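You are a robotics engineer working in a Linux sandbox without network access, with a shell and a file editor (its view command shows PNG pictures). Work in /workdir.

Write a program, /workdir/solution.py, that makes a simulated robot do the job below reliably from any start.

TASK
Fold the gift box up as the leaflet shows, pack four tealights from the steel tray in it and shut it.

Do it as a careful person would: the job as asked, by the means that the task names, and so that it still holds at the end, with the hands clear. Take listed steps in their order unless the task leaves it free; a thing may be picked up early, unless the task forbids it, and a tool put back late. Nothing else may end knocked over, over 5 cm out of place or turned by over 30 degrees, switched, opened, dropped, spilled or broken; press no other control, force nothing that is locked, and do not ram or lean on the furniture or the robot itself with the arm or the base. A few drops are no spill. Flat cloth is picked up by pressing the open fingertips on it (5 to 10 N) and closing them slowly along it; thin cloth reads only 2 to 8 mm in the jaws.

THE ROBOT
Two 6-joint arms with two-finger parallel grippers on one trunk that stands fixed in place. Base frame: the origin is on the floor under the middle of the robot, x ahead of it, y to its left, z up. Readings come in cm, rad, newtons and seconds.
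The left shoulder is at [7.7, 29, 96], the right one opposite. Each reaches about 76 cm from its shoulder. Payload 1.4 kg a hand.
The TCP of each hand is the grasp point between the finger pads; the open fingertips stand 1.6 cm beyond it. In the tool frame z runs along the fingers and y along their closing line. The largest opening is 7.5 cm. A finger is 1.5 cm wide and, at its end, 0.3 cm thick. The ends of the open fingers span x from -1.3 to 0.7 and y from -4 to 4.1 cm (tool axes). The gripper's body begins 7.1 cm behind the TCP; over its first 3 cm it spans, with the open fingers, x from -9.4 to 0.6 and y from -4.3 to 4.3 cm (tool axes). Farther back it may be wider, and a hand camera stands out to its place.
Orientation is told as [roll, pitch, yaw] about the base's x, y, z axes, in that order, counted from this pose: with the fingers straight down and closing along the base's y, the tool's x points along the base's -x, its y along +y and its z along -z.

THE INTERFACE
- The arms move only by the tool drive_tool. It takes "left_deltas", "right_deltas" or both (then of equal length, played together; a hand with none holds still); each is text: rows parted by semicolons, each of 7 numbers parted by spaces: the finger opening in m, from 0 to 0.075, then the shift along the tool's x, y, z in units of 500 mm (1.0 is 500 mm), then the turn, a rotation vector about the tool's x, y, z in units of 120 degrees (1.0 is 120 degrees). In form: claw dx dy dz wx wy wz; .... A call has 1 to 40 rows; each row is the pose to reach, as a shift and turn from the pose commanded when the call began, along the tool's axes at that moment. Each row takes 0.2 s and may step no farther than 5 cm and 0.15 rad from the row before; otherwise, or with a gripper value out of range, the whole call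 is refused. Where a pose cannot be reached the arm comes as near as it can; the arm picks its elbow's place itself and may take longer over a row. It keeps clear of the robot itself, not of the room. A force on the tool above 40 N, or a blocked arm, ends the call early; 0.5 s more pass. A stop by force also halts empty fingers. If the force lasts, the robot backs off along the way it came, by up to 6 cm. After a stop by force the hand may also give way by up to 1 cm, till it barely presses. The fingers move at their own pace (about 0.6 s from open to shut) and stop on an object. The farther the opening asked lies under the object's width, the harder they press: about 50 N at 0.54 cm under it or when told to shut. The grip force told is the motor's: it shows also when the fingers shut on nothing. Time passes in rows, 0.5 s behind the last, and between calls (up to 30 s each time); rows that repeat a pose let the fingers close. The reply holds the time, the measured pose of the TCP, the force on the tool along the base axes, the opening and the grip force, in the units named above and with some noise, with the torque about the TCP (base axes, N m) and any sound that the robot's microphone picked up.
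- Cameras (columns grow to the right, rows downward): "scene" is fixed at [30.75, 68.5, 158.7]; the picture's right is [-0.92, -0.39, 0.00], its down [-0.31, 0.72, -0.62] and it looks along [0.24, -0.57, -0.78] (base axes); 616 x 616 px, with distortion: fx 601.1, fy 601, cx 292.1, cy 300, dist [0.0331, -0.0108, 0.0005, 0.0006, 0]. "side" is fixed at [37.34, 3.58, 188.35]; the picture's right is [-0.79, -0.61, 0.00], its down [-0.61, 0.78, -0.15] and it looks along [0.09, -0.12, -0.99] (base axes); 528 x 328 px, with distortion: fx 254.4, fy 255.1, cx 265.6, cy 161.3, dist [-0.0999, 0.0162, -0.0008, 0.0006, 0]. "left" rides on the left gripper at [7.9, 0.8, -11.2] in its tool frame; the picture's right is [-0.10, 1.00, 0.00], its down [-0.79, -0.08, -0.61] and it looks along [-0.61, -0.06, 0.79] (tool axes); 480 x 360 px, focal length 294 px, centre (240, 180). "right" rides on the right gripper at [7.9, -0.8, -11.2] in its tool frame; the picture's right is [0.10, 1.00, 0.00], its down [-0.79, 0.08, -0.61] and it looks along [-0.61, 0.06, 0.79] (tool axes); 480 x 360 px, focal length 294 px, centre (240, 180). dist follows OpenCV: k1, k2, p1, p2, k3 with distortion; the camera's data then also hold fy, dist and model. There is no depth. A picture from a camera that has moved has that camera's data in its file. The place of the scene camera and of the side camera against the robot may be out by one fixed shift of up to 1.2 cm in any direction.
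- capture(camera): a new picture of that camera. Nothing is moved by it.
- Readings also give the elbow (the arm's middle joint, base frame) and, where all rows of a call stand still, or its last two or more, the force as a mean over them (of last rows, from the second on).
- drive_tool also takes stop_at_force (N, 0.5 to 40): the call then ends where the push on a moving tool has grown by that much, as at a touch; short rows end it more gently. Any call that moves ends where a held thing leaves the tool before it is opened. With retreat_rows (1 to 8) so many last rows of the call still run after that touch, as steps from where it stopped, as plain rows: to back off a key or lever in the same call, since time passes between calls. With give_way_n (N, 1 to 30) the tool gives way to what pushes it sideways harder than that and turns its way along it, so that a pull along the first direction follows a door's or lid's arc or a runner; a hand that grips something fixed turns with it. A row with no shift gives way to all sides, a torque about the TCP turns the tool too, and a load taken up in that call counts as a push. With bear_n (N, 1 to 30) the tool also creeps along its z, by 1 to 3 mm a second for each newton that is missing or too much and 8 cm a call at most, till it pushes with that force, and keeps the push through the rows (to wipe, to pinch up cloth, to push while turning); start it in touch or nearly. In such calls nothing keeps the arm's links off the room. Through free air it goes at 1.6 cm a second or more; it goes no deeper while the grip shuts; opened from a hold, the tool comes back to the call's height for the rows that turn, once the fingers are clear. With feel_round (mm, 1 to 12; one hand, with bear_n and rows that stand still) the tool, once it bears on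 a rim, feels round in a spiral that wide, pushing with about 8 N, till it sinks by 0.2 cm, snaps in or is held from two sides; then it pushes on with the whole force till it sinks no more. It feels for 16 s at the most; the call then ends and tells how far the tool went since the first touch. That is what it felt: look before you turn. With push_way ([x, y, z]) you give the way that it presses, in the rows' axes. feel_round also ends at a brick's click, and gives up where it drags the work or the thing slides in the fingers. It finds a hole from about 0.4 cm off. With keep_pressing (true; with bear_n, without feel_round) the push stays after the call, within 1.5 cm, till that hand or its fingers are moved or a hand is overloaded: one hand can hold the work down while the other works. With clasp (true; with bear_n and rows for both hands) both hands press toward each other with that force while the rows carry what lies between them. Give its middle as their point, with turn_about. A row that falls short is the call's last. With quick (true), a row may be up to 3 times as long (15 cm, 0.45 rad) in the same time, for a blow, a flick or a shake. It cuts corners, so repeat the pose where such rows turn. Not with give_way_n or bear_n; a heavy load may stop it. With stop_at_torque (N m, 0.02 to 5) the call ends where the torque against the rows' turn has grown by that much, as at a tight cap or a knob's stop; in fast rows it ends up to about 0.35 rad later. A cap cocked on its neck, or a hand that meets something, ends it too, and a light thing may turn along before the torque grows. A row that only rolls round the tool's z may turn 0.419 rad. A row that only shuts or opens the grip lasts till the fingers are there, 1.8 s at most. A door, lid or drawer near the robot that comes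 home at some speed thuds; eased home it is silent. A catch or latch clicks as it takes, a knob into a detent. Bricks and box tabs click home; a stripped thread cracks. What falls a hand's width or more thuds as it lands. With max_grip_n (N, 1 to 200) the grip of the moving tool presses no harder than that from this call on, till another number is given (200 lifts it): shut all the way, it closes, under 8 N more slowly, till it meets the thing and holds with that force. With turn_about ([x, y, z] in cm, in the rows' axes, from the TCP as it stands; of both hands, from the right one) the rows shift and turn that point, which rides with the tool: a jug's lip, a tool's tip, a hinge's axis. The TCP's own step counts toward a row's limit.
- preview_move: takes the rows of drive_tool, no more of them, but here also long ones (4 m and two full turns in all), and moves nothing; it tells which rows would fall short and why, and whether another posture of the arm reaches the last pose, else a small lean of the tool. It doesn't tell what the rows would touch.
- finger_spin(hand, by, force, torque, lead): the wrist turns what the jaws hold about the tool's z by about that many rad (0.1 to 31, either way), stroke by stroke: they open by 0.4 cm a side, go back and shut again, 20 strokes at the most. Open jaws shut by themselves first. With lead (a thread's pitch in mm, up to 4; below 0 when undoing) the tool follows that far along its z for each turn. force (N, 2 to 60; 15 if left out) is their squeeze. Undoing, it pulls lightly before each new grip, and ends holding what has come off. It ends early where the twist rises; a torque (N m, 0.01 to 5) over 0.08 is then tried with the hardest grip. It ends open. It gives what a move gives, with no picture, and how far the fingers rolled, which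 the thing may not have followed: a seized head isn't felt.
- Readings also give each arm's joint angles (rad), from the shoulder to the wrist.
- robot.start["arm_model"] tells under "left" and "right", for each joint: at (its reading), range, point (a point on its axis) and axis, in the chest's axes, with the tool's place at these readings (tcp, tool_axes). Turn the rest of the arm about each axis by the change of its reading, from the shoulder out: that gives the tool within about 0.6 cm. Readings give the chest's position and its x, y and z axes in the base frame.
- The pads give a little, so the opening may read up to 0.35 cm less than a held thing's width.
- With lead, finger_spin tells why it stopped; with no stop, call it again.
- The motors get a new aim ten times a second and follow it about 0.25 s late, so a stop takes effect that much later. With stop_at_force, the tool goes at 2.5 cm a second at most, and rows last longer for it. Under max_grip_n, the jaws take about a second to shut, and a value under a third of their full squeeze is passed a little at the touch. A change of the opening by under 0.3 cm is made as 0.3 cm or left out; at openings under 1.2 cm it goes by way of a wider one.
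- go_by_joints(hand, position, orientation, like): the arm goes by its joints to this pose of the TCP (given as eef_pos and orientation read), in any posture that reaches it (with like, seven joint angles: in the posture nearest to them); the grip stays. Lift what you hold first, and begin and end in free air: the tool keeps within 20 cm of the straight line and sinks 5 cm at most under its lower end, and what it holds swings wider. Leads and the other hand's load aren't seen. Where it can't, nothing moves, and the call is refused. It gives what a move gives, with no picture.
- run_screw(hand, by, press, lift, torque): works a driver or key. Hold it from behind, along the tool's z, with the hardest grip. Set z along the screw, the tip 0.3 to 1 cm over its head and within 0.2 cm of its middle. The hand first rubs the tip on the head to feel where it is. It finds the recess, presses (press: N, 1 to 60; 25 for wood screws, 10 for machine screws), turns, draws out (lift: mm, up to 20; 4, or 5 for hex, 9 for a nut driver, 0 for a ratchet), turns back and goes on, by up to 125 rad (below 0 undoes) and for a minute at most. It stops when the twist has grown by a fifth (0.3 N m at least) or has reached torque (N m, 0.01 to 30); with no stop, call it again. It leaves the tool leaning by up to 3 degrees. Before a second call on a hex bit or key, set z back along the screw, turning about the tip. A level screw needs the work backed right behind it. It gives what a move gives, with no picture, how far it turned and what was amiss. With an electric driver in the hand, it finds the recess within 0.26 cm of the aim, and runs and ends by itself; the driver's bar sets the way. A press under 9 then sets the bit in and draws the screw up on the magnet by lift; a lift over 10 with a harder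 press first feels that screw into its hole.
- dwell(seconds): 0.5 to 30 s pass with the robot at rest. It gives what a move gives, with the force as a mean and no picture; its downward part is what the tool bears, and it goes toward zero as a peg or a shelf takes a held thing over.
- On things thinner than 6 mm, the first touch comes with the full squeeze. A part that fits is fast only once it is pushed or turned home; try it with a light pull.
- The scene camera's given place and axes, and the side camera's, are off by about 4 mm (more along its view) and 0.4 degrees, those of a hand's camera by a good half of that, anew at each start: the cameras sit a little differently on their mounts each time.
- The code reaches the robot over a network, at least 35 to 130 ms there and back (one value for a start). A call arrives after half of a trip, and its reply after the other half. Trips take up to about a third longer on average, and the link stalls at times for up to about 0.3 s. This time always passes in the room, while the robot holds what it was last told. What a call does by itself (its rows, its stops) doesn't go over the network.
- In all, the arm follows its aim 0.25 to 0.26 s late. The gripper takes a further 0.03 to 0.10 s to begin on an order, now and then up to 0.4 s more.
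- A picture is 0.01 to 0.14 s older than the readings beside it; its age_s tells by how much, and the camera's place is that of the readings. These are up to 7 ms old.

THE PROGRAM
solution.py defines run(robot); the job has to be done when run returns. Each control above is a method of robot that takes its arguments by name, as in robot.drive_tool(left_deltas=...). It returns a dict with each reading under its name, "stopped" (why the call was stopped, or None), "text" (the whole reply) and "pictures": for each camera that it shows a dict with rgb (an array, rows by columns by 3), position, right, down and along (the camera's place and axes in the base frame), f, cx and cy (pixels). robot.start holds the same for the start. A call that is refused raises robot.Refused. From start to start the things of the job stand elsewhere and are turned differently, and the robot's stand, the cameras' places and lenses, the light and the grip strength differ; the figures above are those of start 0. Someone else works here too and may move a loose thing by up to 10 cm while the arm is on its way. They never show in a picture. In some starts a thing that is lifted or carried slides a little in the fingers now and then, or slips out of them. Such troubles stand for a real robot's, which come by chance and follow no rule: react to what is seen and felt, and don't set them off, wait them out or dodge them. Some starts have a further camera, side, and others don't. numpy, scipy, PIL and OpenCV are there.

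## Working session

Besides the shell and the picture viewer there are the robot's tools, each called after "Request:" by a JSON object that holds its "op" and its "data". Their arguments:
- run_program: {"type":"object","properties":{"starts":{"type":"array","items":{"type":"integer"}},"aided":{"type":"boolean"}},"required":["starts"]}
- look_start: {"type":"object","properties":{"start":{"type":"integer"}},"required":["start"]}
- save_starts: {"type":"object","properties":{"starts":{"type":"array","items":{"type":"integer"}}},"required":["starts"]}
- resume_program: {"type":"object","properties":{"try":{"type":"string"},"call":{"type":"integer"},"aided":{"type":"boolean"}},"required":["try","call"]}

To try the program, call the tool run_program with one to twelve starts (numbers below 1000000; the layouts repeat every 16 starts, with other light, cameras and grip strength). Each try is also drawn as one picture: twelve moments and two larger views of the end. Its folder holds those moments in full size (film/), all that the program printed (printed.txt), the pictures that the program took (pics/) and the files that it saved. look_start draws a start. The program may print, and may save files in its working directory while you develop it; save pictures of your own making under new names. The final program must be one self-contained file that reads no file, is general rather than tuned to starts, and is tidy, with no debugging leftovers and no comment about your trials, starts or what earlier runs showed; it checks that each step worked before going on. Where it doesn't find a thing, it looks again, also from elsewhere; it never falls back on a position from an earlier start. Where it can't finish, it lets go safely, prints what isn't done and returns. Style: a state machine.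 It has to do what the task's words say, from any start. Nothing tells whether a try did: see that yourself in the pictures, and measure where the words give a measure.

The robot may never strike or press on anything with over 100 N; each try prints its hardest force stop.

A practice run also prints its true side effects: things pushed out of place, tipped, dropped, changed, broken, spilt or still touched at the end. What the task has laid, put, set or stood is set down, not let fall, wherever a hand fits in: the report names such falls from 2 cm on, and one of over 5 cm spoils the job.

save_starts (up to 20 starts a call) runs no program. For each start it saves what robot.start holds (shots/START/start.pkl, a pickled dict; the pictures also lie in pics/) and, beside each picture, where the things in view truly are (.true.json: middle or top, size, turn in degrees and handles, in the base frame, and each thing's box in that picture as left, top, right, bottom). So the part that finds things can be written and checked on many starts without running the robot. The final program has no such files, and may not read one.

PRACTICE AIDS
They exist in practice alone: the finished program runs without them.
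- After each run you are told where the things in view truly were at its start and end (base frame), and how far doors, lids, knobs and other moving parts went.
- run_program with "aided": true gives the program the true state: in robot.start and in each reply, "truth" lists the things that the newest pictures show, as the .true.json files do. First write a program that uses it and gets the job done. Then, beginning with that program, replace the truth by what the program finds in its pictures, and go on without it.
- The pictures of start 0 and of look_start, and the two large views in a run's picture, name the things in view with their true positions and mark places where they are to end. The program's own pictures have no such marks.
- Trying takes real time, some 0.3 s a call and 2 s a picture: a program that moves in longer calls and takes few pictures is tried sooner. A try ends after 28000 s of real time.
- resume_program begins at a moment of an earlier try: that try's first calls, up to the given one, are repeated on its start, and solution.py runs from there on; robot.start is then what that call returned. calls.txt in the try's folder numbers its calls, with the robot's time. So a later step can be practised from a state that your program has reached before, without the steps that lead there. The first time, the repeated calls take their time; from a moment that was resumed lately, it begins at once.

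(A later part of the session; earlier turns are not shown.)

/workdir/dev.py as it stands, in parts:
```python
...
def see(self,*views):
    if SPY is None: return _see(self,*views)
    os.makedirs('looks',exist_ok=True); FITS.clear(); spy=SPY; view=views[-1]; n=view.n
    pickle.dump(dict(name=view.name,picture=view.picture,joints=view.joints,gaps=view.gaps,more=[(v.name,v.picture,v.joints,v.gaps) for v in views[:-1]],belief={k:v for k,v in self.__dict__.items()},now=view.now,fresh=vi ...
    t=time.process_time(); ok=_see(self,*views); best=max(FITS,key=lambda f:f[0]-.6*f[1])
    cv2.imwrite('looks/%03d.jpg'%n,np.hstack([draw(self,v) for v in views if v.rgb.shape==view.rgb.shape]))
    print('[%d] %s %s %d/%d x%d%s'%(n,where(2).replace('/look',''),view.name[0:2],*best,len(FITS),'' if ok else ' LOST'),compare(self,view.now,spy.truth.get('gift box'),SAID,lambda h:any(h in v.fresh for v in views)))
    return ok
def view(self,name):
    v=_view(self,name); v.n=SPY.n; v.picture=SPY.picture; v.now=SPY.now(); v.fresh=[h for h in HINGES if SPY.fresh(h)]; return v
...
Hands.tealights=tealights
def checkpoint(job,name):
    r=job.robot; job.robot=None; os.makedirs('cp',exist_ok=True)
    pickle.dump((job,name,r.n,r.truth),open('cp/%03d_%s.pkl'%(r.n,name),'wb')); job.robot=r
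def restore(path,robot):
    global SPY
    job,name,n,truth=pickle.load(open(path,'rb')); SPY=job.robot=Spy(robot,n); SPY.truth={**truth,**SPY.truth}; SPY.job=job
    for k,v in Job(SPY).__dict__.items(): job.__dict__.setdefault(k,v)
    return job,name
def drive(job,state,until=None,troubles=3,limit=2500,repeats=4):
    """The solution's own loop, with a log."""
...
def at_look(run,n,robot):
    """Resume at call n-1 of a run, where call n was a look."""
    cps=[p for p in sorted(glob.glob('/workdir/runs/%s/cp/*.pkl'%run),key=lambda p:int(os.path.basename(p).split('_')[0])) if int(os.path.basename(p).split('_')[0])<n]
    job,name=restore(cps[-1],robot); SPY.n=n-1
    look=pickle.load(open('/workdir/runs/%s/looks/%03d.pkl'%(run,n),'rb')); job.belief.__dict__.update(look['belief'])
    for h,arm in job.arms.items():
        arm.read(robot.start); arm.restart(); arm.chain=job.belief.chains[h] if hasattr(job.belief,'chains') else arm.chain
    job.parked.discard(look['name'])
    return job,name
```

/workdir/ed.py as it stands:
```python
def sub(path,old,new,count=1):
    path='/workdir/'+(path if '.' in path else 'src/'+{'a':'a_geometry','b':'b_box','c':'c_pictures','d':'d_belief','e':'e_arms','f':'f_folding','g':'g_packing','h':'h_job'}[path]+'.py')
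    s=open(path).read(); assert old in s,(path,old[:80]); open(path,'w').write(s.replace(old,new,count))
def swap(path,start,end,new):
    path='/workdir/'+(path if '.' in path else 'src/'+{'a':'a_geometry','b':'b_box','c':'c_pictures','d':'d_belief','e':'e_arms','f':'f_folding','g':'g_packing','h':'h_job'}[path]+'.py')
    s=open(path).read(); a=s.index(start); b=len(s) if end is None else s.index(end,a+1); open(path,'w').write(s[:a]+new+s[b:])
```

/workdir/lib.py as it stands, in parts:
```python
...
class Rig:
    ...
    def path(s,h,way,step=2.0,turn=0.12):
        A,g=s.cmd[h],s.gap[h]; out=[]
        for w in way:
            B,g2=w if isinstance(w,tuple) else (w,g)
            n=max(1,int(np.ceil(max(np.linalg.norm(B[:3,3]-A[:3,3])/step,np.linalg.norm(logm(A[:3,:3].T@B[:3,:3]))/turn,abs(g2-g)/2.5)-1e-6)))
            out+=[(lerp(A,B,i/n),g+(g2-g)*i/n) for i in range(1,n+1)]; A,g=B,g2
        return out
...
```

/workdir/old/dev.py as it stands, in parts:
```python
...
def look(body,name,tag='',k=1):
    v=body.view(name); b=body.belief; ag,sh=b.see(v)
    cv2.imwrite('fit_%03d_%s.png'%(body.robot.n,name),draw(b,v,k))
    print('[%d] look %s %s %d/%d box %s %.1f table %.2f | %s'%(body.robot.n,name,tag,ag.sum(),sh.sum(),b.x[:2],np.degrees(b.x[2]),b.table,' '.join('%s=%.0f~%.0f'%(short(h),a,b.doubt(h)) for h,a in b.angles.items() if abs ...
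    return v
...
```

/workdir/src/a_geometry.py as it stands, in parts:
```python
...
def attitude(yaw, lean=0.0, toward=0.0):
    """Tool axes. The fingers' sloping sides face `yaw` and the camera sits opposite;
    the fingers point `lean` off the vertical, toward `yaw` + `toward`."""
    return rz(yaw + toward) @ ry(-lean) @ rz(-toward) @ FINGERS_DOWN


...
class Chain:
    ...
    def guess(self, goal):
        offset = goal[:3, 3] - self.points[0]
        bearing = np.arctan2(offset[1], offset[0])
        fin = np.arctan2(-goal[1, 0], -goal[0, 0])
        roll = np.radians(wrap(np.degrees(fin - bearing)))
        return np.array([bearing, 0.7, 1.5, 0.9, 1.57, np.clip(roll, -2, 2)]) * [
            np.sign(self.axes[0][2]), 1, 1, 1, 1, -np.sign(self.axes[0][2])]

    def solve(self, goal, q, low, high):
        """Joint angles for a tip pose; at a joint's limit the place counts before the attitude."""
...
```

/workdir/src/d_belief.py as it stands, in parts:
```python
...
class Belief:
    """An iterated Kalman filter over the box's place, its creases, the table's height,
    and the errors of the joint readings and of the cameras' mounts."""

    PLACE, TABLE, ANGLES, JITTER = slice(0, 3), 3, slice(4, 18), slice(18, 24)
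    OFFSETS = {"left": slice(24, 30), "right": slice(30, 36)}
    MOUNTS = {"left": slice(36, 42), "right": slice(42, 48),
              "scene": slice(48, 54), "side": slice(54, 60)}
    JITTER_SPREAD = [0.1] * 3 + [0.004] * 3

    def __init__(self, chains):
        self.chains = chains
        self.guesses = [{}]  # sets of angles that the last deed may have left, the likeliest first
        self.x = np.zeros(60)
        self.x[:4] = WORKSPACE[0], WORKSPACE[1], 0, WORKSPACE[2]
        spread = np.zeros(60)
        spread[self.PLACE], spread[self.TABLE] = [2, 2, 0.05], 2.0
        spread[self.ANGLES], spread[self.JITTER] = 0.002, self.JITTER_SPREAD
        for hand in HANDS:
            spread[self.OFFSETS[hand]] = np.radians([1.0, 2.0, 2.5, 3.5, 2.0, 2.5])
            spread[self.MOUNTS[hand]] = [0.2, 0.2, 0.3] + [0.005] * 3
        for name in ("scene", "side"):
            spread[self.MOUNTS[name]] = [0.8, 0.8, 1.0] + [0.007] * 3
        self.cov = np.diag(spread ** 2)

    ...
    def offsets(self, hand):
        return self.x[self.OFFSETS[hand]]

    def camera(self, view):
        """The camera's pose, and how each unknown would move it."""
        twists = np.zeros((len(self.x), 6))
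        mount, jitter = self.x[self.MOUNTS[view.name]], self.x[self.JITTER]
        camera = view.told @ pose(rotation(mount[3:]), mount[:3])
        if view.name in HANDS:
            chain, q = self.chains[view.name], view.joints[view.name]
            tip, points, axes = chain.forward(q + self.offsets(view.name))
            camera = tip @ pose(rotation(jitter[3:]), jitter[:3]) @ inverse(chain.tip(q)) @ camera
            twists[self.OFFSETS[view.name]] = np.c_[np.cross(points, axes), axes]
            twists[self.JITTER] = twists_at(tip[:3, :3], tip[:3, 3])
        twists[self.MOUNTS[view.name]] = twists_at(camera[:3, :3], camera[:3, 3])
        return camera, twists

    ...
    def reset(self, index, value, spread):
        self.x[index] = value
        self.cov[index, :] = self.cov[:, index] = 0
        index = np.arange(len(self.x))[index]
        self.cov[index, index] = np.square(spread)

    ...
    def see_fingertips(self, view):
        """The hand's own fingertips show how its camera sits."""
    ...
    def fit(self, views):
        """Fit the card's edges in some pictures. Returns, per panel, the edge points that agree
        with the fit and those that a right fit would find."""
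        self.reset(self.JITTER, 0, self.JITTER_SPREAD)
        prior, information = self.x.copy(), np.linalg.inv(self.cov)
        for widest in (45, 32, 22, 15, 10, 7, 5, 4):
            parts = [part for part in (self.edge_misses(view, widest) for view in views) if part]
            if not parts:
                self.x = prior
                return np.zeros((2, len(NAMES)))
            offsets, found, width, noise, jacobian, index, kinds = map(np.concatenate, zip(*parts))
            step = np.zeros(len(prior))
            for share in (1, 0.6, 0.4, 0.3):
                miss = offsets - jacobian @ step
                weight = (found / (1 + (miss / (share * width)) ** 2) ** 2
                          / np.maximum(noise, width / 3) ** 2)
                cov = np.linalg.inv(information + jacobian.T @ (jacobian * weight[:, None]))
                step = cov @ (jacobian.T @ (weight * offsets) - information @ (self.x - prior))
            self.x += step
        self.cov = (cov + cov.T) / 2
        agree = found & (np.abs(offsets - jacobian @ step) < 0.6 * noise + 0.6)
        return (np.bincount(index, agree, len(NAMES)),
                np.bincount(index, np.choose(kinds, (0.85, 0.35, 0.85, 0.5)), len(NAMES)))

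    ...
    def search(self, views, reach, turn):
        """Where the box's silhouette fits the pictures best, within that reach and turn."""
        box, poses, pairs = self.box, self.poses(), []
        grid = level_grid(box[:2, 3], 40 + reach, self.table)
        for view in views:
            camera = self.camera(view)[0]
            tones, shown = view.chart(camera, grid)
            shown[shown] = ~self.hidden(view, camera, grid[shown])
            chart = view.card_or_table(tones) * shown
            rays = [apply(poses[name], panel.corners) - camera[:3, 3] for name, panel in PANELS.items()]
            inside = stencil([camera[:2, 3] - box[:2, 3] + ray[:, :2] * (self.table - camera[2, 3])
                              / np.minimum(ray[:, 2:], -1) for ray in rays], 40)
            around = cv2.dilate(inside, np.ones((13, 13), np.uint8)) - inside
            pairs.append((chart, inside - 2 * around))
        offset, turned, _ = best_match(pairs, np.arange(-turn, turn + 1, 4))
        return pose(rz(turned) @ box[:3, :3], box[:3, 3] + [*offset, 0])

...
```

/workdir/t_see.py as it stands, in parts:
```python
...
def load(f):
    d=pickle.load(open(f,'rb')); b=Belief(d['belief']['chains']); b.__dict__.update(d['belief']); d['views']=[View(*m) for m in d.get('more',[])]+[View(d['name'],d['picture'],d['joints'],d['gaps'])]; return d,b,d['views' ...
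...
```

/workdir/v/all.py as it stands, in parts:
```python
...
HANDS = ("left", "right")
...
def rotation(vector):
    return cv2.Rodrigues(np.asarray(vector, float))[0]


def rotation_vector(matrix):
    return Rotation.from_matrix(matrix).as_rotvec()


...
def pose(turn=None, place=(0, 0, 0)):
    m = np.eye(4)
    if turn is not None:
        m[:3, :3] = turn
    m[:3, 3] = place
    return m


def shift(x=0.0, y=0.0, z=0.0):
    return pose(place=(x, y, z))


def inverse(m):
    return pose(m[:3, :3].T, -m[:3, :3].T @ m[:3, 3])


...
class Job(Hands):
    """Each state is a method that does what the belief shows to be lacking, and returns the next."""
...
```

View /workdir/v/m.png

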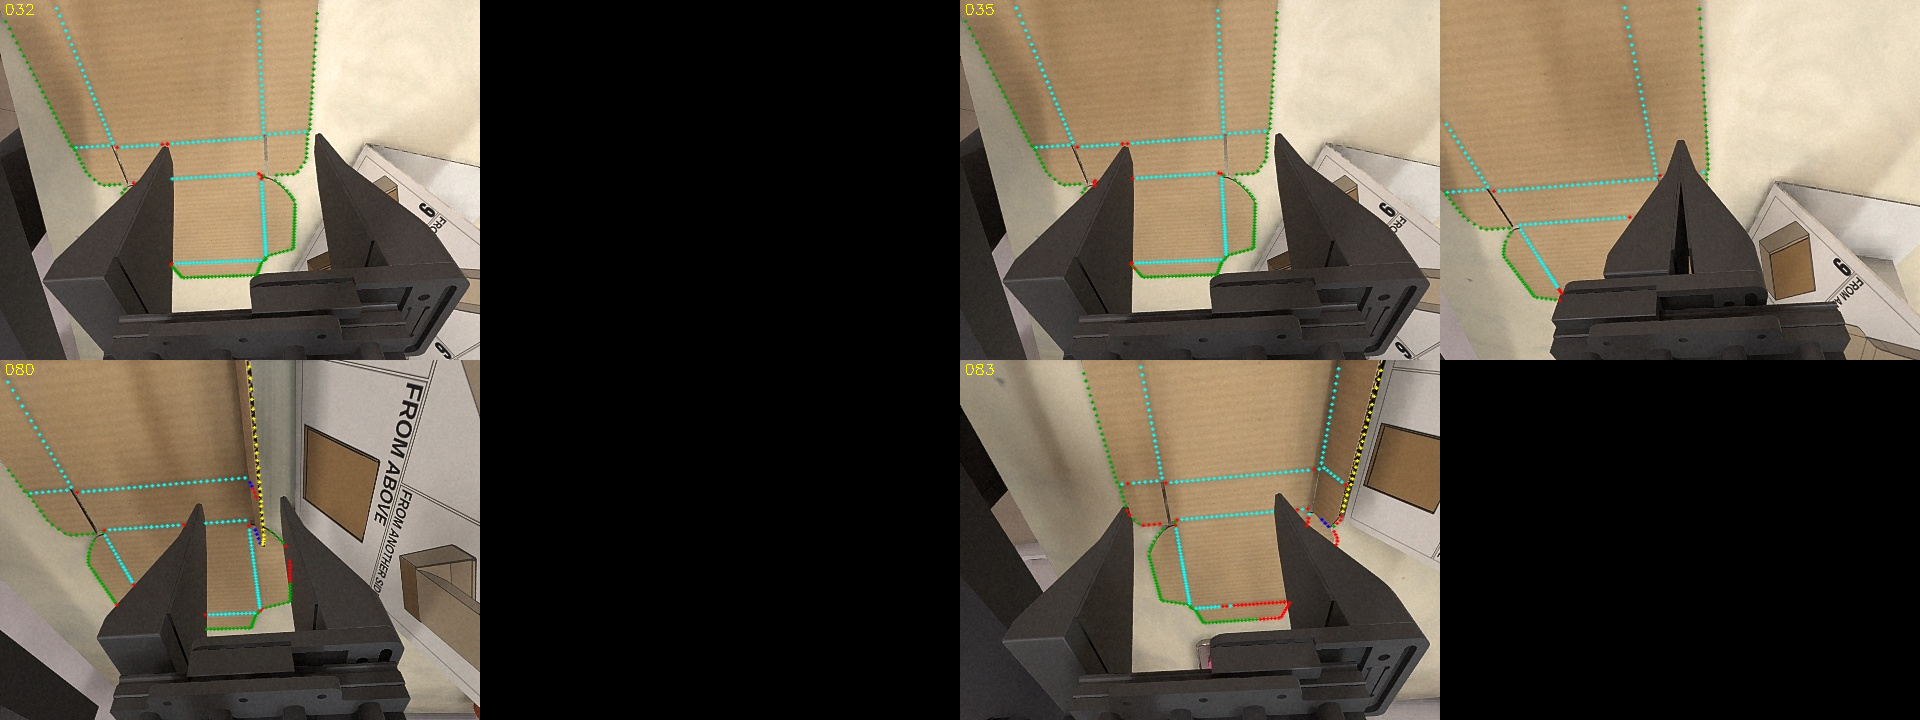

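```bash
cd /workdir && cat > t_off.py <<'E'
import sys,pickle,glob,os
from dev import *
for f in sorted(glob.glob('runs/%s/looks/[0-9]*.pkl'%sys.argv[1])):
    d=pickle.load(open(f,'rb')); b=d['belief']; x=b['x']; sd=np.sqrt(np.diag(b['cov'])); h=d['name'] if d['name'] in HANDS else 'left'
    o=Belief.OFFSETS[h]; m=Belief.MOUNTS[h]
    print(os.path.basename(f)[:3],d['name'][:2],'q',np.degrees(d['joints'][h]).round(0),'off',np.degrees(x[o]).round(1),'sd',np.degrees(sd[o]).round(1),'mt',x[m][:3].round(1),np.degrees(x[m][3:]).round(1))
E
python t_off.py 079_start5; python t_off.py 079_start11 | sed -n '4,30p' | cut -c1-130
```

```text
004 sc q [13.  2. 89. 82. 91.  1.] off [0. 0. 0. 0. 0. 0.] sd [1.  2.  2.5 3.5 2.  2.5] mt [0. 0. 0.] [0. 0. 0.]
005 si q [13.  2. 89. 82. 91.  1.] off [0. 0. 0. 0. 0. 0.] sd [1.  2.  2.5 3.5 2.  2.5] mt [0. 0. 0.] [0. 0. 0.]
006 le q [13.  2. 89. 82. 91.  1.] off [0. 0. 0. 0. 0. 0.] sd [1.  2.  2.5 3.5 2.  2.5] mt [0. 0. 0.] [0. 0. 0.]
007 ri q [12.  3. 88. 79. 90. -2.] off [0. 0. 0. 0. 0. 0.] sd [1.  2.  2.5 3.5 2.  2.5] mt [0. 0. 0.] [0. 0. 0.]
032 le q [-11.   9. 112.  54.  89. -82.] off [ 0.5  3.2 -1.1  3.5  1.1  0.5] sd [0.7 1.2 1.6 1.2 0.5 0.9] mt [-0.1  0.1 -0.3] [ 0.1 -0.   0. ]
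035 le q [-13.  22. 109.  43.  89. -85.] off [ 1.1  1.9 -1.3  6.2  0.8  1.2] sd [0.6 0.9 1.1 0.9 0.3 0.7] mt [-0.1  0.  -0.3] [-0.2  0.2  0. ]
044 le q [-13.  25. 108.  42.  90. -85.] off [ 2.1 -0.2  3.8  3.2  0.5  2.2] sd [0.6 0.6 0.5 0.4 0.2 0.6] mt [-0.2  0.1 -0.5] [-0.1  0.2 -0. ]
054 le q [-30.   7. 115.  52.  90.  78.] off [ 1.9 -0.4  3.8  3.3  0.5  1.9] sd [0.5 0.5 0.5 0.4 0.2 0.6] mt [-0.1  0.1 -0.6] [-0.2  0.3  0. ]
057 le q [-28.  24. 106.  43.  89.  81.] off [ 1.8 -0.5  3.8  3.3  0.5  1.8] sd [0.5 0.5 0.5 0.4 0.2 0.6] mt [-0.1  0.1 -0.6] [-0.1  0.2 -0.1]
069 le q [-28.  24. 106.  43.  90.  81.] off [ 1.4 -1.1  4.3  3.4  0.4  1.3] sd [0.4 0.4 0.4 0.3 0.2 0.5] mt [-0.1  0.1 -0.6] [-0.1  0.2 -0. ]
073 le q [ -6.  18. 111.  44.  89. -76.] off [ 1.1 -1.3  4.3  3.5  0.4  1. ] sd [0.4 0.3 0.4 0.3 0.1 0.4] mt [-0.1  0.1 -0.5] [-0.   0.2 -0.1]
080 le q [ 36.  59.  40.  72.  83. -54.] off [ 1.1 -1.1  4.1  3.6  0.4  1. ] sd [0.4 0.3 0.4 0.3 0.1 0.4] mt [-0.1  0.1 -0.4] [-0.   0.2 -0.1]
083 le q [ 48.  24.  92.  57.  89. -41.] off [ 1.1 -0.4  3.8  3.4  0.6  0.9] sd [0.4 0.3 0.3 0.3 0.1 0.4] mt [-0.1  0.1 -0.5] [-0.   0.3 -0.1]
007 ri q [13.  3. 88. 80. 90. -1.] off [0. 0. 0. 0. 0. 0.] sd [1.  2.  2.5 3.5 2.  2.5] mt [0. 0. 0.] [0. 0. 0.]
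031 le q [-22.  19. 100.  60.  90.  51.] off [-0.3  0.   0.7 -0.  -0.3  1.5] sd [0.7 1.2 1.6 1.3 0.5 0.8] mt [-0.1  0.2  0.2] [-0.
034 le q [-28.  16. 120.  45.  91.  44.] off [-0.3 -0.4  0.1  1.  -0.7  1.6] sd [0.6 0.7 1.  1.  0.4 0.7] mt [-0.1  0.3  0.1] [ 0.
043 le q [-29.  14. 121.  43.  90.  44.] off [-0.7 -0.5 -0.7  2.2 -0.6  1.1] sd [0.5 0.6 0.8 0.6 0.3 0.6] mt [-0.1  0.2  0.1] [-0.
053 le q [-29.  14. 121.  43.  91.  44.] off [-0.9 -0.2 -0.8  2.3 -0.9  0.9] sd [0.5 0.5 0.7 0.5 0.3 0.5] mt [-0.1  0.2  0.1] [-0.
062 le q [-28.  15. 121.  43.  91.  43.] off [-1.   0.  -0.8  2.3 -1.1  0.7] sd [0.5 0.5 0.7 0.5 0.3 0.5] mt [-0.1  0.2  0.1] [-0.
072 le q [-29.  14. 122.  43.  91.  44.] off [-1.1  0.1 -0.8  2.4 -1.2  0.7] sd [0.5 0.4 0.7 0.5 0.3 0.5] mt [-0.1  0.1  0.1] [-0.
084 le q [-29.  14. 122.  43.  92.  44.] off [-1.2  0.1 -0.8  2.4 -1.3  0.6] sd [0.5 0.4 0.7 0.5 0.2 0.5] mt [-0.1  0.1  0.1] [-0.
088 le q [-25.  16. 116.  47.  92.  48.] off [-1.2  0.  -0.7  2.3 -1.3  0.5] sd [0.5 0.4 0.7 0.5 0.2 0.5] mt [-0.1  0.1  0.1] [-0.
097 le q [ 14. -27. 156.  26.  96. 102.] off [-1.3  0.  -0.7  2.3 -1.4  0.5] sd [0.5 0.4 0.6 0.5 0.2 0.5] mt [-0.1  0.1  0.1] [-0.
100 le q [ 20.  28.  88.  62.  91. -73.] off [-1.4  0.3 -0.9  2.2 -1.2  0.4] sd [0.4 0.3 0.6 0.5 0.2 0.5] mt [-0.1  0.2  0. ] [-0.
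103 le q [ 17.  45.  74.  60.  91. -76.] off [-1.2  0.5 -1.1  2.1 -0.8  0.7] sd [0.4 0.3 0.6 0.5 0.2 0.4] mt [-0.   0.2  0.1] [-0.
112 le q [ 17.  45.  74.  59.  91. -76.] off [-1.   0.3 -0.8  1.9 -0.7  0.9] sd [0.4 0.3 0.5 0.5 0.1 0.4] mt [-0.   0.3  0.1] [-0.
121 le q [ 17.  44.  75.  58.  91. -76.] off [-0.9  0.4 -0.8  1.9 -0.7  1. ] sd [0.4 0.3 0.4 0.4 0.1 0.3] mt [0.  0.3 0. ] [ 0.1 -
130 le q [ 19.  29.  87.  63.  91. -74.] off [-0.8  0.3 -0.6  1.6 -0.7  1.2] sd [0.4 0.3 0.4 0.3 0.1 0.3] mt [0.  0.3 0.1] [ 0.1 -
133 le q [ 18.  44.  76.  59.  91. -76.] off [-0.8  0.3 -0.6  1.5 -0.7  1.1] sd [0.4 0.2 0.4 0.3 0.1 0.3] mt [-0.   0.3  0.1] [ 0.
142 le q [ 18.  44.  75.  59.  90. -76.] off [-0.7  0.3 -0.3  1.3 -0.7  1.2] sd [0.4 0.2 0.4 0.3 0.1 0.3] mt [-0.   0.3  0.1] [ 0.
153 le q [ 18.  43.  77.  58.  91. -76.] off [-0.6  0.3 -0.4  1.3 -0.7  1.3] sd [0.4 0.2 0.3 0.3 0.1 0.3] mt [-0.   0.3  0. ] [ 0.
162 le q [ 19.  42.  79.  58.  91. -76.] off [-0.5  0.3 -0.3  1.2 -0.7  1.4] sd [0.3 0.2 0.3 0.3 0.1 0.3] mt [-0.   0.3  0. ] [ 0.
166 le q [ 40.   7. 126.  46.  91. -52.] off [-0.5  0.2 -0.2  1.1 -0.6  1.5] sd [0.3 0.2 0.3 0.3 0.1 0.3] mt [-0.   0.3  0. ] [ 0.
174 le q [ 65.  21. 110.  36. 111. -28.] off [-0.3  0.1 -0.   1.1 -0.7  1.8] sd [0.3 0.2 0.3 0.3 0.1 0.3] mt [-0.   0.3  0. ] [ 0.
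177 le q [ 50.  25.  93.  61.  90. -43.] off [-0.3  0.1 -0.1  1.1 -0.7  1.7] sd [0.3 0.2 0.3 0.3 0.1 0.3] mt [-0.   0.3  0. ] [ 0.
180 le q [ 56.  23. 110.  47.  91. -36.] off [-0.3  0.2 -0.   1.1 -0.7  1.7] sd [0.3 0.2 0.3 0.3 0.1 0.3] mt [-0.   0.3  0. ] [ 0.
189 le q [ 56.  23. 110.  47.  91. -36.] off [-0.3  0.3  0.1  0.9 -0.7  1.7] sd [0.3 0.2 0.3 0.3 0.1 0.2] mt [-0.   0.3  0. ] [ 0.
```

```bash
cd /workdir && cat t_see.py && grep -n "class View" -A22 src/c_pictures.py
```

```text
"""Replay saved looks: t_see.py [-d] files"""
import dev; from dev import *
def load(f):
    d=pickle.load(open(f,'rb')); b=Belief(d['belief']['chains']); b.__dict__.update(d['belief']); d['views']=[View(*m) for m in d.get('more',[])]+[View(d['name'],d['picture'],d['joints'],d['gaps'])]; return d,b,d['views'][-1]
if __name__=='__main__':
    files=[a for a in sys.argv[1:] if a[0]!='-']; bad=0; errs=[]; t0=time.process_time(); nf=0
    for f in files:
        d,b,v=load(f); dev.FITS.clear(); before=b.angles; G=list(b.guesses[0]); ok=b.see(*d['views']); best=max(dev.FITS,key=lambda f:f[0]-.6*f[1]); nf+=len(dev.FITS)
        line=compare(b,d['now'],d['box'],{h:(a if h not in G else 999) for h,a in before.items()},lambda h:h in d['fresh'])
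        errs+=[b.angles[h]-d['now'][h] for h in G if h in d['fresh'] and h not in('rim','inner')]
        flag='*' in line or not ok; bad+=flag
        tag=f.split('start')[1].replace('/looks/','_')[:-4]
        if flag or '-a' in sys.argv: print(f[5:8],tag,d['where'].split('/')[-2],d['name'][:2],'%d/%d x%d'%(*best,len(dev.FITS)),'' if ok else 'LOST',line)
        if '-d' in sys.argv: cv2.imwrite('v/see_%s.png'%tag,np.hstack([draw(b,v) for v in d['views']]))
    print(len(files),'looks',bad,'flagged; angle rms %.1f'%np.sqrt(np.mean(np.square(errs or [0]))),'fits',nf,'cpu %.0f'%(time.process_time()-t0))
10:class View:
11-    """A picture with its lens, and the arm readings that go with it."""
12-
13-    def __init__(self, name, picture, joints, gaps):
14-        self.name, self.joints, self.gaps = name, joints, gaps
15-        self.rgb = picture["rgb"]
16-        axes = np.c_[picture["right"], picture["down"], picture["along"]]
17-        self.told = pose(Rotation.from_matrix(axes).as_matrix(), picture["position"])
18-        self.focal = np.array([picture["f"], picture.get("fy", picture["f"])])
19-        self.centre = np.array([picture["cx"], picture["cy"]]) - 0.5
20-        self.dist = picture.get("dist")
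21-        light = np.log(cv2.GaussianBlur(self.rgb.astype(np.float32), (0, 0), 0.7) + 8)
22-        # Red over blue, red over green and brightness, all as logarithms.
23-        self.tones = np.dstack([light[..., 0] - light[..., 2], light[..., 0] - light[..., 1],
24-                                light.mean(-1)])
25-        self.card = self.card_tone()
26-
27-    def card_tone(self):
28-        tones = self.tones.reshape(-1, 3)[::7]
29-        warm, red, bright = tones.T
30-        brown = (warm > 0.25) & (warm < 0.85) & (red > 0.08) & (red < 0.33) & (bright > 4.3)
31-        if brown.sum() < 30:
32-            return np.array([0.48, 0.18, 5.0])
```

```bash
cd /workdir && python - <<'E'
from ed import *
sub('d','''    PLACE, TABLE, ANGLES, JITTER = slice(0, 3), 3, slice(4, 18), slice(18, 24)
''','''    PLACE, TABLE, ANGLES = slice(0, 3), 3, slice(4, 18)
    JITTERS = slice(18, 24), slice(60, 66)  # of the hand, in each of two pictures
''')
sub('d','''        self.x = np.zeros(60)''','''        self.x = np.zeros(66)''')
sub('d','''        spread = np.zeros(60)''','''        spread = np.full(66, 0.002)''')
sub('d','''        spread[self.ANGLES], spread[self.JITTER] = 0.002, self.JITTER_SPREAD
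''','')
sub('d','''self.x[self.MOUNTS[view.name]], self.x[self.JITTER]''','''self.x[self.MOUNTS[view.name]], self.x[self.JITTERS[view.slot]]''')
sub('d','''twists[self.JITTER] =''','''twists[self.JITTERS[view.slot]] =''')
sub('d','''        self.reset(self.JITTER, 0, self.JITTER_SPREAD)
''','''        for jitter in self.JITTERS:
            self.reset(jitter, 0, self.JITTER_SPREAD)
''')
sub('d','''        for view in views:
            if view.name in HANDS:
                self.see_fingertips(view)
''','''        for view.slot, view in enumerate(views):
            pass
''')
sub('d','''        for view.slot, view in enumerate(views):
            pass
''','''        for slot, view in enumerate(views):
            view.slot = slot
            if view.name in HANDS:
                self.see_fingertips(view)
''')
sub('c','''        self.name, self.joints, self.gaps = name, joints, gaps
''','''        self.name, self.joints, self.gaps, self.slot = name, joints, gaps, 0
''')
sub('dev.py','''def checkpoint(''','''def pad(b):
    if len(b.x)<66:
        b.x=np.r_[b.x,np.zeros(6)]; c=np.eye(66)*1e-4; c[:60,:60]=b.cov; b.cov=c
def checkpoint(''')
sub('dev.py','''    for k,v in Job(SPY).__dict__.items(): job.__dict__.setdefault(k,v)
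''','''    for k,v in Job(SPY).__dict__.items(): job.__dict__.setdefault(k,v)
    pad(job.belief)
''')
sub('dev.py','''job.belief.__dict__.update(look['belief'])
''','''job.belief.__dict__.update(look['belief']); pad(job.belief)
''')
sub('t_see.py','''b.__dict__.update(d['belief']);''','''b.__dict__.update(d['belief']); pad(b);''')
E
python t_see.py -a runs/079_start5/looks/0{32,35,44,57,69}.pkl runs/079_start2/looks/0{34,42,55,94}.pkl runs/079_start2/looks/103.pkl runs/079_start11/looks/{062,072,142}.pkl; python t_see.py -d runs/079_start2/looks/042.pkl
```

```text
079 5_032 fold_up le 293/202 x1  box -1.7 -0.2 0 z0.2 |
079 5_035 fold_up le 476/321 x1  box -2.3 -0.3 0 z0.1 |
079 5_044 fold_up le 342/225 x1  box -3.4 -0.6 0 z-0.6 | s-=11~3(14)
079 5_057 fold_up le 272/208 x1  box -2.9 -0.8 0 z-0.5 |
079 5_069 fold_up le 216/199 x3  box -3.2 -0.7 1 z-0.4 | s-=79~1(79)
079 2_034 fold_up le 276/224 x1  box 1.2 0.1 0 z-0.2 |
079 2_042 fold_up le 262/208 x1  box 1.0 0.1 0 z-0.2 | s+=10~3(17)*
079 2_055 fold_up le 249/225 x1  box 1.2 0.0 0 z-0.2 |
079 2_094 fold_up ri 327/240 x1  box 0.4 0.0 -1 z-0.5 | s-=13~3(12)
079 2_103 fold_up ri 324/239 x1  box 0.0 -0.2 -1 z-0.5 | s-=22~3(24)
079 11_062 fold_up le 259/204 x1  box -0.9 0.3 -1 z0.4 | s+=15~3(14)
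079 11_072 fold_up le 254/200 x1  box -0.9 0.3 -1 z0.4 | s+=25~2(25)
079 11_142 fold_up le 297/227 x1  box -0.5 0.3 0 z0.1 | s-=19~2(24)
13 looks 1 flagged; angle rms 3.2 fits 15 cpu 6
079 2_042 fold_up le 262/208 x1  box 1.0 0.1 0 z-0.2 | s+=10~3(17)*
1 looks 1 flagged; angle rms 6.4 fits 1 cpu 0
```

```bash
cd /workdir && cat > t_tip.py <<'E'
import sys
from t_see import *
for run in sys.argv[1:]:
  print(run)
  for f in sorted(glob.glob('runs/%s/looks/[0-9]*.pkl'%run))[2::3]:
    d,b,v=load(f)
    if v.name not in HANDS or not d['box'] or not b.see(*d['views']): continue
    ch=b.chains[v.name]; q=v.joints[v.name]; j=b.x[b.JITTERS[v.slot]]
    tip=ch.tip(q+b.offsets(v.name))@pose(rotation(j[3:]),j[:3]); B=pose(rz(d['box']['yaw']),(*d['box']['centre'][:2],74))
    true=B@inverse(b.box)@tip; raw=ch.tip(q)
    print(f[-7:-4],v.name[0],'q',np.degrees(q).round(0),'true-raw',(true-raw)[:3,3].round(1),'rot',np.degrees(rotation_vector(true[:3,:3]@raw[:3,:3].T)).round(1),'est-raw',(tip-raw)[:3,3].round(1))
E
python t_tip.py 079_start5 079_start2 079_start11 071_start0 | cut -c1-150
```

```text
079_start5
006 l q [13.  2. 89. 82. 91.  1.] true-raw [-0.7  0.6 -0.5] rot [ 2.3  5.3 -0.4] est-raw [-0.8  0.2 -0.9]
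035 l q [-13.  22. 109.  43.  89. -85.] true-raw [-0.4 -1.1 -0.6] rot [-1.2  7.1 -0.3] est-raw [-2.7 -1.4 -0.6]
057 l q [-28.  24. 106.  43.  89.  81.] true-raw [-0.1 -1.8 -0.8] rot [-2.7  6.1 -0.5] est-raw [-3.1 -2.6 -1.2]
080 l q [ 36.  59.  40.  72.  83. -54.] true-raw [-0.1  2.3 -0.9] rot [ 5.   5.  -0.6] est-raw [-3.   1.2 -1.4]
079_start2
006 l q [12.  2. 86. 80. 90.  1.] true-raw [-0.1 -0.1  0.2] rot [-0.2 -2.4  1.2] est-raw [0.7 0.1 0.6]
034 l q [ 20.  39.  85.  58.  89. -65.] true-raw [-0.2 -0.3 -0. ] rot [ 0.4 -2.6  1. ] est-raw [ 1.  -0.2 -0.2]
055 l q [ 21.  36.  89.  57.  89. -65.] true-raw [-0.2 -0.4  0. ] rot [ 0.4 -2.3  1. ] est-raw [ 1.  -0.3 -0.1]
078 l q [ 39.  59.  41.  78.  84. -53.] true-raw [-0.  -0.2 -0.2] rot [ 0.1 -2.3  2. ] est-raw [ 0.6 -0.7 -0.6]
094 r q [ 58.  24. 107.  48.  89. -36.] true-raw [ 0.1 -1.  -0.3] rot [-2.1 -0.9 -3.9] est-raw [ 0.5 -0.8 -0.7]
125 r q [ 59.  25. 108.  46.  89. -34.] true-raw [-0.  -1.1 -0.1] rot [-2.  -0.9 -4.5] est-raw [ 0.1 -1.1 -0.7]
079_start11
006 l q [13.  2. 88. 80. 90.  1.] true-raw [-0.3 -0.2 -0.3] rot [-0.4  0.8  1.5] est-raw [-0.4  0.1 -0.2]
034 l q [-28.  16. 120.  45.  91.  44.] true-raw [ 0.5 -0.5 -0.2] rot [-1.4  0.4  1.6] est-raw [-0.2 -0.3  0.4]
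062 l q [-28.  15. 121.  43.  91.  43.] true-raw [ 0.5 -0.6  0. ] rot [-1.9  0.6  2.6] est-raw [-0.4 -0.2  0.5]
088 l q [-25.  16. 116.  47.  92.  48.] true-raw [ 0.4 -0.4  0.1] rot [-2.   0.6  1.9] est-raw [-0.5 -0.   0.5]
103 l q [ 17.  45.  74.  60.  91. -76.] true-raw [-0.2  0.4 -0.3] rot [-0.4  1.6  2.7] est-raw [-0.5  0.7 -0. ]
130 l q [ 19.  29.  87.  63.  91. -74.] true-raw [-0.3  0.2 -0.3] rot [-0.3  1.3  2.6] est-raw [-0.4  0.5 -0.1]
153 l q [ 18.  43.  77.  58.  91. -76.] true-raw [ 0.1  0.2 -0.4] rot [-0.2  1.1  2. ] est-raw [-0.4  0.3 -0.2]
174 l q [ 65.  21. 110.  36. 111. -28.] true-raw [ 0.3  0.9 -0.5] rot [0.3 1.3 1.7] est-raw [-0.3  0.5 -0.3]
189 l q [ 56.  23. 110.  47.  91. -36.] true-raw [-0.3  0.9 -0.3] rot [0.9 1.4 2.6] est-raw [-0.5  0.5 -0.2]
071_start0
006 l q [12.  2. 88. 80. 89.  1.] true-raw [-0.1 -0.5  0.2] rot [-1.8 -3.2  1.5] est-raw [ 0.  -0.4  1. ]
031 l q [ -0.  30. 100.  54.  91.  98.] true-raw [ 0.5 -0.   0.3] rot [-0.5 -3.4  1.7] est-raw [ 1.4 -0.3  0.6]
056 l q [  1.  27. 103.  53.  91. 100.] true-raw [0.5 0.1 0.2] rot [-0.7 -3.4  2.6] est-raw [ 1.5 -0.3  0.6]
081 l q [ 18.  38.  83.  63.  91. -63.] true-raw [-0.2 -0.2 -0.1] rot [-1.6 -3.   1.8] est-raw [ 1.  -0.9  0.3]
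092 l q [ 15.  51.  63.  70.  90. -77.] true-raw [-0.4 -0.  -0.1] rot [-1.5 -3.1  2.5] est-raw [ 1.3 -0.6  0.3]
116 l q [ 15.  50.  65.  66.  91. -77.] true-raw [-0.4 -0.4 -0.2] rot [-1.5 -3.3  1.7] est-raw [ 1.5 -0.7  0.2]
143 l q [ 16.  44.  74.  65.  91. -74.] true-raw [-0.4 -0.5 -0.3] rot [-1.5 -3.2  1.7] est-raw [ 1.5 -0.7  0. ]
164 l q [ 43.  -5. 143.  21. 110. -53.] true-raw [-0.5 -1.   0. ] rot [-3.6 -2.1  1.6] est-raw [ 1.  -1.3  0.5]
176 l q [ 42.  23.  99.  61.  94. -48.] true-raw [-0.1 -0.9 -0.5] rot [-2.8 -2.5  2.3] est-raw [ 1.2 -1.4 -0. ]
193 l q [ 42.  26. 105.  53.  91. -52.] true-raw [-0.6 -1.2 -0.5] rot [-2.6 -2.2  1.9] est-raw [ 1.1 -1.4 -0. ]
214 l q [ 18.  24. 103.  55.  91.  97.] true-raw [ 0.5 -0.4 -0. ] rot [-1.6 -3.1  1.8] est-raw [ 1.7 -1.1  0.3]
233 l q [14. 34. 86. 64. 91. 12.] true-raw [ 0.2 -0.8 -0.4] rot [-1.5 -3.2  1.3] est-raw [ 1.5 -1.2 -0.1]
260 l q [14. 33. 81. 70. 91. 12.] true-raw [ 0.  -0.9 -0.4] rot [-1.3 -3.1  1.5] est-raw [ 1.5 -1.1 -0.2]
299 l q [21. 39. 79. 65. 91. 19.] true-raw [-0.3 -1.  -0.4] rot [-1.6 -3.   3. ] est-raw [ 1.4 -1.3 -0.2]
```

```bash
cd /workdir && cat > t_tip.py <<'E'
import sys
from t_see import *
from scipy.optimize import least_squares
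def data(run):
  cache='v/tip_%s.pkl'%run
  if os.path.exists(cache): return pickle.load(open(cache,'rb'))
  out={'left':[],'right':[]}
  for f in sorted(glob.glob('runs/%s/looks/[0-9]*.pkl'%run))[2:]:
    d,b,v=load(f)
    if v.name not in HANDS or not d['box']: continue
    b.JITTER_SPREAD=[1.0]*3+[0.03]*3
    if not b.see(*d['views']): continue
    ch=b.chains[v.name]; q=v.joints[v.name]; j=b.x[b.JITTERS[v.slot]]
    tip=ch.tip(q+b.offsets(v.name))@pose(rotation(j[3:]),j[:3]); B=pose(rz(d['box']['yaw']),(*d['box']['centre'][:2],74))
    out[v.name].append((q,B@inverse(b.box)@tip,ch))
  pickle.dump(out,open(cache,'wb')); return out
if __name__=='__main__':
 for run in sys.argv[1:]:
  for h,rows in data(run).items():
    if len(rows)<6: continue
    ch=rows[0][2]; print(run,h,len(rows))
    for name,mask in (('joints',[0,0]),('+base',[1,0]),('+tool',[0,1]),('+both',[1,1])):
        def res(p):
            r=[]
            for q,T,_ in rows:
                M=shift(*p[6:9]*mask[0])@ch.tip(q+p[:6])@shift(*p[9:12]*mask[1]); r+=[*(T-M)[:3,3],*rotation_vector(T[:3,:3]@M[:3,:3].T)*30]
            return np.r_[r,p[:6]*3,p[6:]*0.05]
        s=least_squares(res,np.zeros(12),loss='soft_l1',f_scale=0.3); r=res(s.x)[:-12].reshape(-1,6)
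        print('  %7s'%name,'pos',np.median(np.abs(r[:,:3]),0).round(2),'max',np.abs(r[:,:3]).max().round(1),'deg',np.degrees(np.median(np.abs(r[:,3:]),0)/30).round(1),'off',np.degrees(s.x[:6]).round(1),s.x[6:].round(1))
E
python t_tip.py 079_start5 079_start2 079_start11 071_start0 | cut -c1-170; ls runs | tail -40 | tr '\n' ' '
```

```text
079_start5 left 10
   joints pos [0.2  0.54 0.36] max 3.0 deg [0.4 0.2 0.2] off [ 1.5  5.2 -5.8  7.2  0.4  1.1] [0. 0. 0. 0. 0. 0.]
    +base pos [0.13 0.14 0.18] max 1.1 deg [0.3 0.1 0.2] off [-0.2  0.4 -1.7  8.1  0.5 -0.5] [ 2.4 -0.6 -1.2  0.   0.   0. ]
    +tool pos [0.27 0.52 0.35] max 2.8 deg [0.4 0.2 0.2] off [ 1.6  5.2 -5.6  6.9  0.4  1.3] [ 0.  -0.   0.   0.3  0.3 -0.1]
    +both pos [0.14 0.22 0.19] max 1.1 deg [0.3 0.1 0.2] off [-0.4  0.1 -1.7  8.3  0.5 -0.7] [ 2.5 -0.7 -3.2 -0.1 -0.1 -1.9]
079_start2 left 9
   joints pos [0.25 0.18 0.2 ] max 0.6 deg [0.4 0.2 0.2] off [ 1.1 -1.6  2.1 -2.7  1.4  2.2] [0. 0. 0. 0. 0. 0.]
    +base pos [0.2  0.11 0.04] max 0.6 deg [0.5 0.2 0.2] off [-0.5 -0.  -0.6 -1.6  1.4  0.6] [-1.2 -0.7 -0.1  0.   0.   0. ]
    +tool pos [0.25 0.19 0.17] max 0.6 deg [0.4 0.2 0.1] off [ 1.3 -1.5  2.5 -3.   1.4  2.4] [-0.   0.  -0.   0.1  0.1 -0.2]
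    +both pos [0.17 0.07 0.06] max 0.6 deg [0.5 0.2 0.1] off [-0.7 -0.1  0.  -2.1  1.4  0.5] [-1.2 -0.6 -1.4 -0.4  0.  -1.4]
079_start2 right 7
   joints pos [0.1  0.1  0.17] max 0.4 deg [0.1 0.3 0.1] off [ 0.1  0.2  1.1 -0.3  2.4  4.2] [0. 0. 0. 0. 0. 0.]
    +base pos [0.03 0.06 0.2 ] max 0.6 deg [0.1 0.3 0.1] off [ 0.9 -1.5  1.3  1.1  2.4  5. ] [ 0.7  0.1 -0.9  0.   0.   0. ]
    +tool pos [0.04 0.06 0.21] max 0.4 deg [0.1 0.3 0.1] off [ 2.   2.2 -0.3 -0.9  2.4  6. ] [ 0.   0.  -0.   1.2 -0.7 -0.6]
    +both pos [0.04 0.07 0.23] max 0.4 deg [0.1 0.3 0.2] off [ 4.   1.7 -1.5  0.8  2.4  8.1] [ 0.7 -0.7 -0.8  1.3 -1.  -0.6]
079_start11 left 24
   joints pos [0.23 0.27 0.17] max 0.9 deg [0.3 0.3 0.3] off [-0.3  1.1 -0.8  0.6 -0.8  1.7] [0. 0. 0. 0. 0. 0.]
    +base pos [0.11 0.11 0.12] max 0.6 deg [0.3 0.3 0.3] off [ 0.3  0.   1.  -0.  -0.8  2.3] [0.7 0.3 0.1 0.  0.  0. ]
    +tool pos [0.11 0.23 0.14] max 0.8 deg [0.3 0.3 0.3] off [-0.1  0.8 -2.   2.1 -0.8  1.8] [ 0.  -0.  -0.   0.3 -0.   0.7]
    +both pos [0.07 0.09 0.09] max 0.6 deg [0.3 0.3 0.3] off [ 0.4  0.   0.7  0.2 -0.8  2.4] [0.7 0.4 0.8 0.  0.  0.9]
071_start0 left 41
   joints pos [0.3  0.46 0.28] max 1.7 deg [0.2 0.3 0.3] off [ 0.3 -2.5  4.2 -5.1 -0.7  2.4] [0. 0. 0. 0. 0. 0.]
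    +base pos [0.17 0.14 0.2 ] max 1.7 deg [0.2 0.2 0.3] off [ 0.2  0.5 -1.6 -2.4 -0.7  2.3] [-1.7  0.4 -0.5  0.   0.   0. ]
    +tool pos [0.27 0.29 0.31] max 1.8 deg [0.2 0.2 0.3] off [ 0.1 -3.1  4.1 -4.5 -0.7  2.1] [-0.   0.   0.  -0.2 -0.3  0.4]
    +both pos [0.12 0.13 0.21] max 1.6 deg [0.2 0.2 0.3] off [-0.2  0.2 -1.  -2.8 -0.7  1.8] [-1.6  0.1 -0.1 -0.  -0.2  0.3]
066_start11 066_start15 066_start5 067_start12 067_start14 067_start2 067_start5 068_start12 068_start14 069_start12 069_start14 069_start5 070_start0 070_start2 070_start5 070_start8 071_start0 071_start2 071_start5 071_start8 072_start2 072_start5 072_start8 073_start8 074_start8 075_start8 076_start11 076_start2 076_start5 076_start8 077_start8 078_start11 078_start2 078_start5 078_start8 079_start11 079_start2 079_start5 079_start8 080_start8 
```

```bash
cd /workdir && grep -n "offsets(\|arm_spheres\|chain\.\|chains\[" src/*.py | grep -v "^src/a_" | cut -c1-170; sed -n '/^class Chain/,/^def /p' src/a_geometry.py; cat > t_ref.py <<'E'
from t_tip import *
from scipy.optimize import least_squares
import sys
R=[]
for run in sys.argv[1:]:
  for h,rows in data(run).items():
    if len(rows)<6: continue
    ch=rows[0][2]
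    def res(p):
        r=[]
        for q,T,_ in rows:
            M=shift(*p[6:9])@ch.tip(q+p[:6]); r+=[*(T-M)[:3,3],*rotation_vector(T[:3,:3]@M[:3,:3].T)*30]
        return np.r_[r,p[:6]*[20,15,8,3,3,3],p[6:]*0.05]
    p=least_squares(res,np.zeros(9),loss='soft_l1',f_scale=0.3).x; out=[]
    for x,y in ((36,30),(40,20),(40,10),(45,0)):
        tip=pose(attitude(0),(x,y if h=='left' else -y,78)); q=ch.solve(tip,ch.guess(tip),*ch.limits.T)
        out.append((p[6:]+(ch.tip(q+p[:6])-ch.tip(q))[:3,3]).round(1))
    print(run,h[0],len(rows),np.degrees(p[:6]).round(1),*out)
E
python t_ref.py 079_start5 079_start2 079_start11 071_start0 078_start8 071_start8 069_start12 069_start14 066_start15| cut -c1-170
```

```text
src/d_belief.py:54:    def offsets(self, hand):
src/d_belief.py:63:            chain, q = self.chains[view.name], view.joints[view.name]
src/d_belief.py:64:            tip, points, axes = chain.forward(q + self.offsets(view.name))
src/d_belief.py:65:            camera = tip @ pose(rotation(jitter[3:]), jitter[:3]) @ inverse(chain.tip(q)) @ camera
src/d_belief.py:112:            tip = self.chains[view.name].tip(view.joints[view.name])
src/d_belief.py:133:            centres, radii = arm_spheres(self.chains[hand], view.joints[hand] + self.offsets(hand))
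src/d_belief.py:258:def arm_spheres(chain, q):
src/d_belief.py:259:    tip, points, _ = chain.forward(q)
src/e_arms.py:31:        self.command = self.chain.tip(self.joints)
src/e_arms.py:42:        return self.chain.tip(self.joints + self.belief.offsets(self.hand))
src/e_arms.py:46:        return self.chain.tip(self.aim + self.belief.offsets(self.hand))
src/e_arms.py:50:        offsets = self.belief.offsets(self.hand)
src/e_arms.py:51:        low, high = self.chain.limits.T + offsets + [[0.06], [-0.06]]
src/e_arms.py:53:        start = self.chain.guess(tip) if near is None else near + offsets
src/e_arms.py:54:        return self.chain.solve(tip, start, low, high) - offsets
src/e_arms.py:58:        q = self.solve(tip) + self.belief.offsets(self.hand)
src/e_arms.py:59:        distance, angle = apart(tip, self.chain.tip(q))
src/e_arms.py:63:        return azimuth(point - self.chain.points[0])
src/e_arms.py:66:        return np.linalg.norm((point - self.chain.points[0])[:2])
src/e_arms.py:106:        torque = self.chain.jacobian(q).T @ (force + self.extra) / 100
src/e_arms.py:107:        low, high = self.chain.limits.T + [[0.005], [-0.005]]
src/e_arms.py:108:        return self.chain.tip(np.clip(q + lead - SAG + torque / STIFFNESS, low, high))
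src/e_arms.py:133:        jacobian = self.chain.jacobian(self.joints)[:3]
src/e_arms.py:160:        self.arms = {hand: Arm(hand, chains[hand], self.belief, start) for hand in HANDS}
src/e_arms.py:210:                    self.arms[hand].command = self.arms[hand].chain.tip(self.arms[hand].joints)
src/e_arms.py:247:        command = arm.chain.tip(q)
src/f_folding.py:247:            *[arm_spheres(other.chain, other.posture(tip)[0]) for tip in busy])]
src/f_folding.py:255:            centres, radii = arm_spheres(arm.chain, q)
class Chain:
    """Kinematics of one arm, up to the point between its fingertips."""

    def __init__(self, model, chest):
        self.zero = np.array(model["at"])[JOINTS]
        self.limits = np.array(model["range"])[JOINTS]
        self.points = apply(chest, np.array(model["point"])[JOINTS])
        axes = np.array(model["axis"])[JOINTS] @ chest[:3, :3].T
        self.axes = axes / np.linalg.norm(axes, axis=1)[:, None]
        tool = Rotation.from_matrix(np.array(model["tool_axes"]).T).as_matrix()
        self.home = chest @ pose(tool, model["tcp"]) @ TIP

    def forward(self, q):
        """The tip's pose, and a point on each joint's axis with that axis."""
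        m, points, axes = np.eye(4), np.empty((6, 3)), np.empty((6, 3))
        for i in range(6):
            points[i] = m[:3, :3] @ self.points[i] + m[:3, 3]
            axes[i] = m[:3, :3] @ self.axes[i]
            m = m @ turn_about(self.axes[i] * (q[i] - self.zero[i]), self.points[i])
        return m @ self.home, points, axes

    def tip(self, q):
        return self.forward(q)[0]

    def jacobian(self, q):
        m, points, axes = self.forward(q)
        return np.vstack([np.cross(axes, m[:3, 3] - points).T, axes.T])

    def guess(self, goal):
        offset = goal[:3, 3] - self.points[0]
        bearing = np.arctan2(offset[1], offset[0])
        fin = np.arctan2(-goal[1, 0], -goal[0, 0])
        roll = np.radians(wrap(np.degrees(fin - bearing)))
        return np.array([bearing, 0.7, 1.5, 0.9, 1.57, np.clip(roll, -2, 2)]) * [
            np.sign(self.axes[0][2]), 1, 1, 1, 1, -np.sign(self.axes[0][2])]

    def solve(self, goal, q, low, high):
        """Joint angles for a tip pose; at a joint's limit the place counts before the attitude."""
        weight = np.array([1, 1, 1, 4, 4, 4.0])
        q = np.clip(q, low, high)
        for _ in range(40):
            m, points, axes = self.forward(q)
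            turn = cv2.Rodrigues(goal[:3, :3] @ m[:3, :3].T)[0].ravel()
            error = np.r_[goal[:3, 3] - m[:3, 3], turn] * weight
            jac = np.vstack([np.cross(axes, m[:3, 3] - points).T, axes.T]) * weight[:, None]
            for _ in range(2):
                step = np.linalg.solve(jac.T @ jac + 0.05 * np.eye(6), jac.T @ error)
                held = ((q <= low) & (step < 0)) | ((q >= high) & (step > 0))
                if not held.any():
                    break
                jac[:, held] = 0
            if np.abs(step).max() < 2e-4:
                break
            q = np.clip(q + step * min(1, 0.3 / np.abs(step).max()), low, high)
        return q
079_start5 l 10 [-0.1  0.2 -1.3  7.8  0.5 -0.4] [-0.2 -0.3 -0.1] [-0.1  0.3 -0.1] [ 0.1  0.9 -0.1] [ 0.1  1.4 -0.2]
079_start2 l 9 [-0.2 -0.1 -0.4 -1.6  1.4  0.9] [ 0.  -0.1 -0.1] [ 0.1 -0.4 -0.1] [ 0.1 -0.6 -0.1] [ 0.1 -0.7 -0. ]
079_start2 r 7 [ 0.2 -0.6  1.2  0.4  2.4  4.3] [-0.6 -0.2 -0.4] [-0.4 -0.3 -0.5] [-0.2 -0.4 -0.5] [ 0.1 -0.3 -0.5]
079_start11 l 24 [ 0.3 -0.   0.9  0.1 -0.8  2.2] [ 0.  -0.3 -0.2] [-0.  -0.1 -0.2] [-0.1  0.  -0.2] [ 0.1 -0.  -0.3]
071_start0 l 41 [ 0.1  0.4 -1.5 -2.4 -0.7  2.2] [ 0.4 -0.1 -0.4] [ 0.2 -0.6 -0.4] [-0.1 -0.9 -0.4] [-0.5 -1.  -0.3]
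078_start8 l 21 [ 1.   0.8 -1.  -2.1  1.1  3.8] [ 0.3  0.1 -0.2] [ 0.1 -0.4 -0.3] [-0.2 -0.7 -0.3] [-0.6 -0.8 -0.4]
071_start8 l 20 [ 0.8  0.9 -1.2 -1.9  1.   3.7] [ 0.2  0.  -0.2] [ 0.1 -0.4 -0.3] [-0.2 -0.7 -0.3] [-0.6 -0.7 -0.4]
069_start12 l 9 [ 0.1 -0.1 -0.   2.5  0.3 -2.6] [-0.1  0.  -0.1] [-0.   0.3 -0.1] [ 0.1  0.5 -0.1] [ 0.1  0.6 -0.1]
069_start14 l 9 [ 0.4 -0.9 -0.1  6.   1.3 -2.7] [ 0.1  0.2 -0.2] [ 0.2  0.7 -0.1] [ 0.4  1.2 -0.1] [0.5 1.4 0. ]
```

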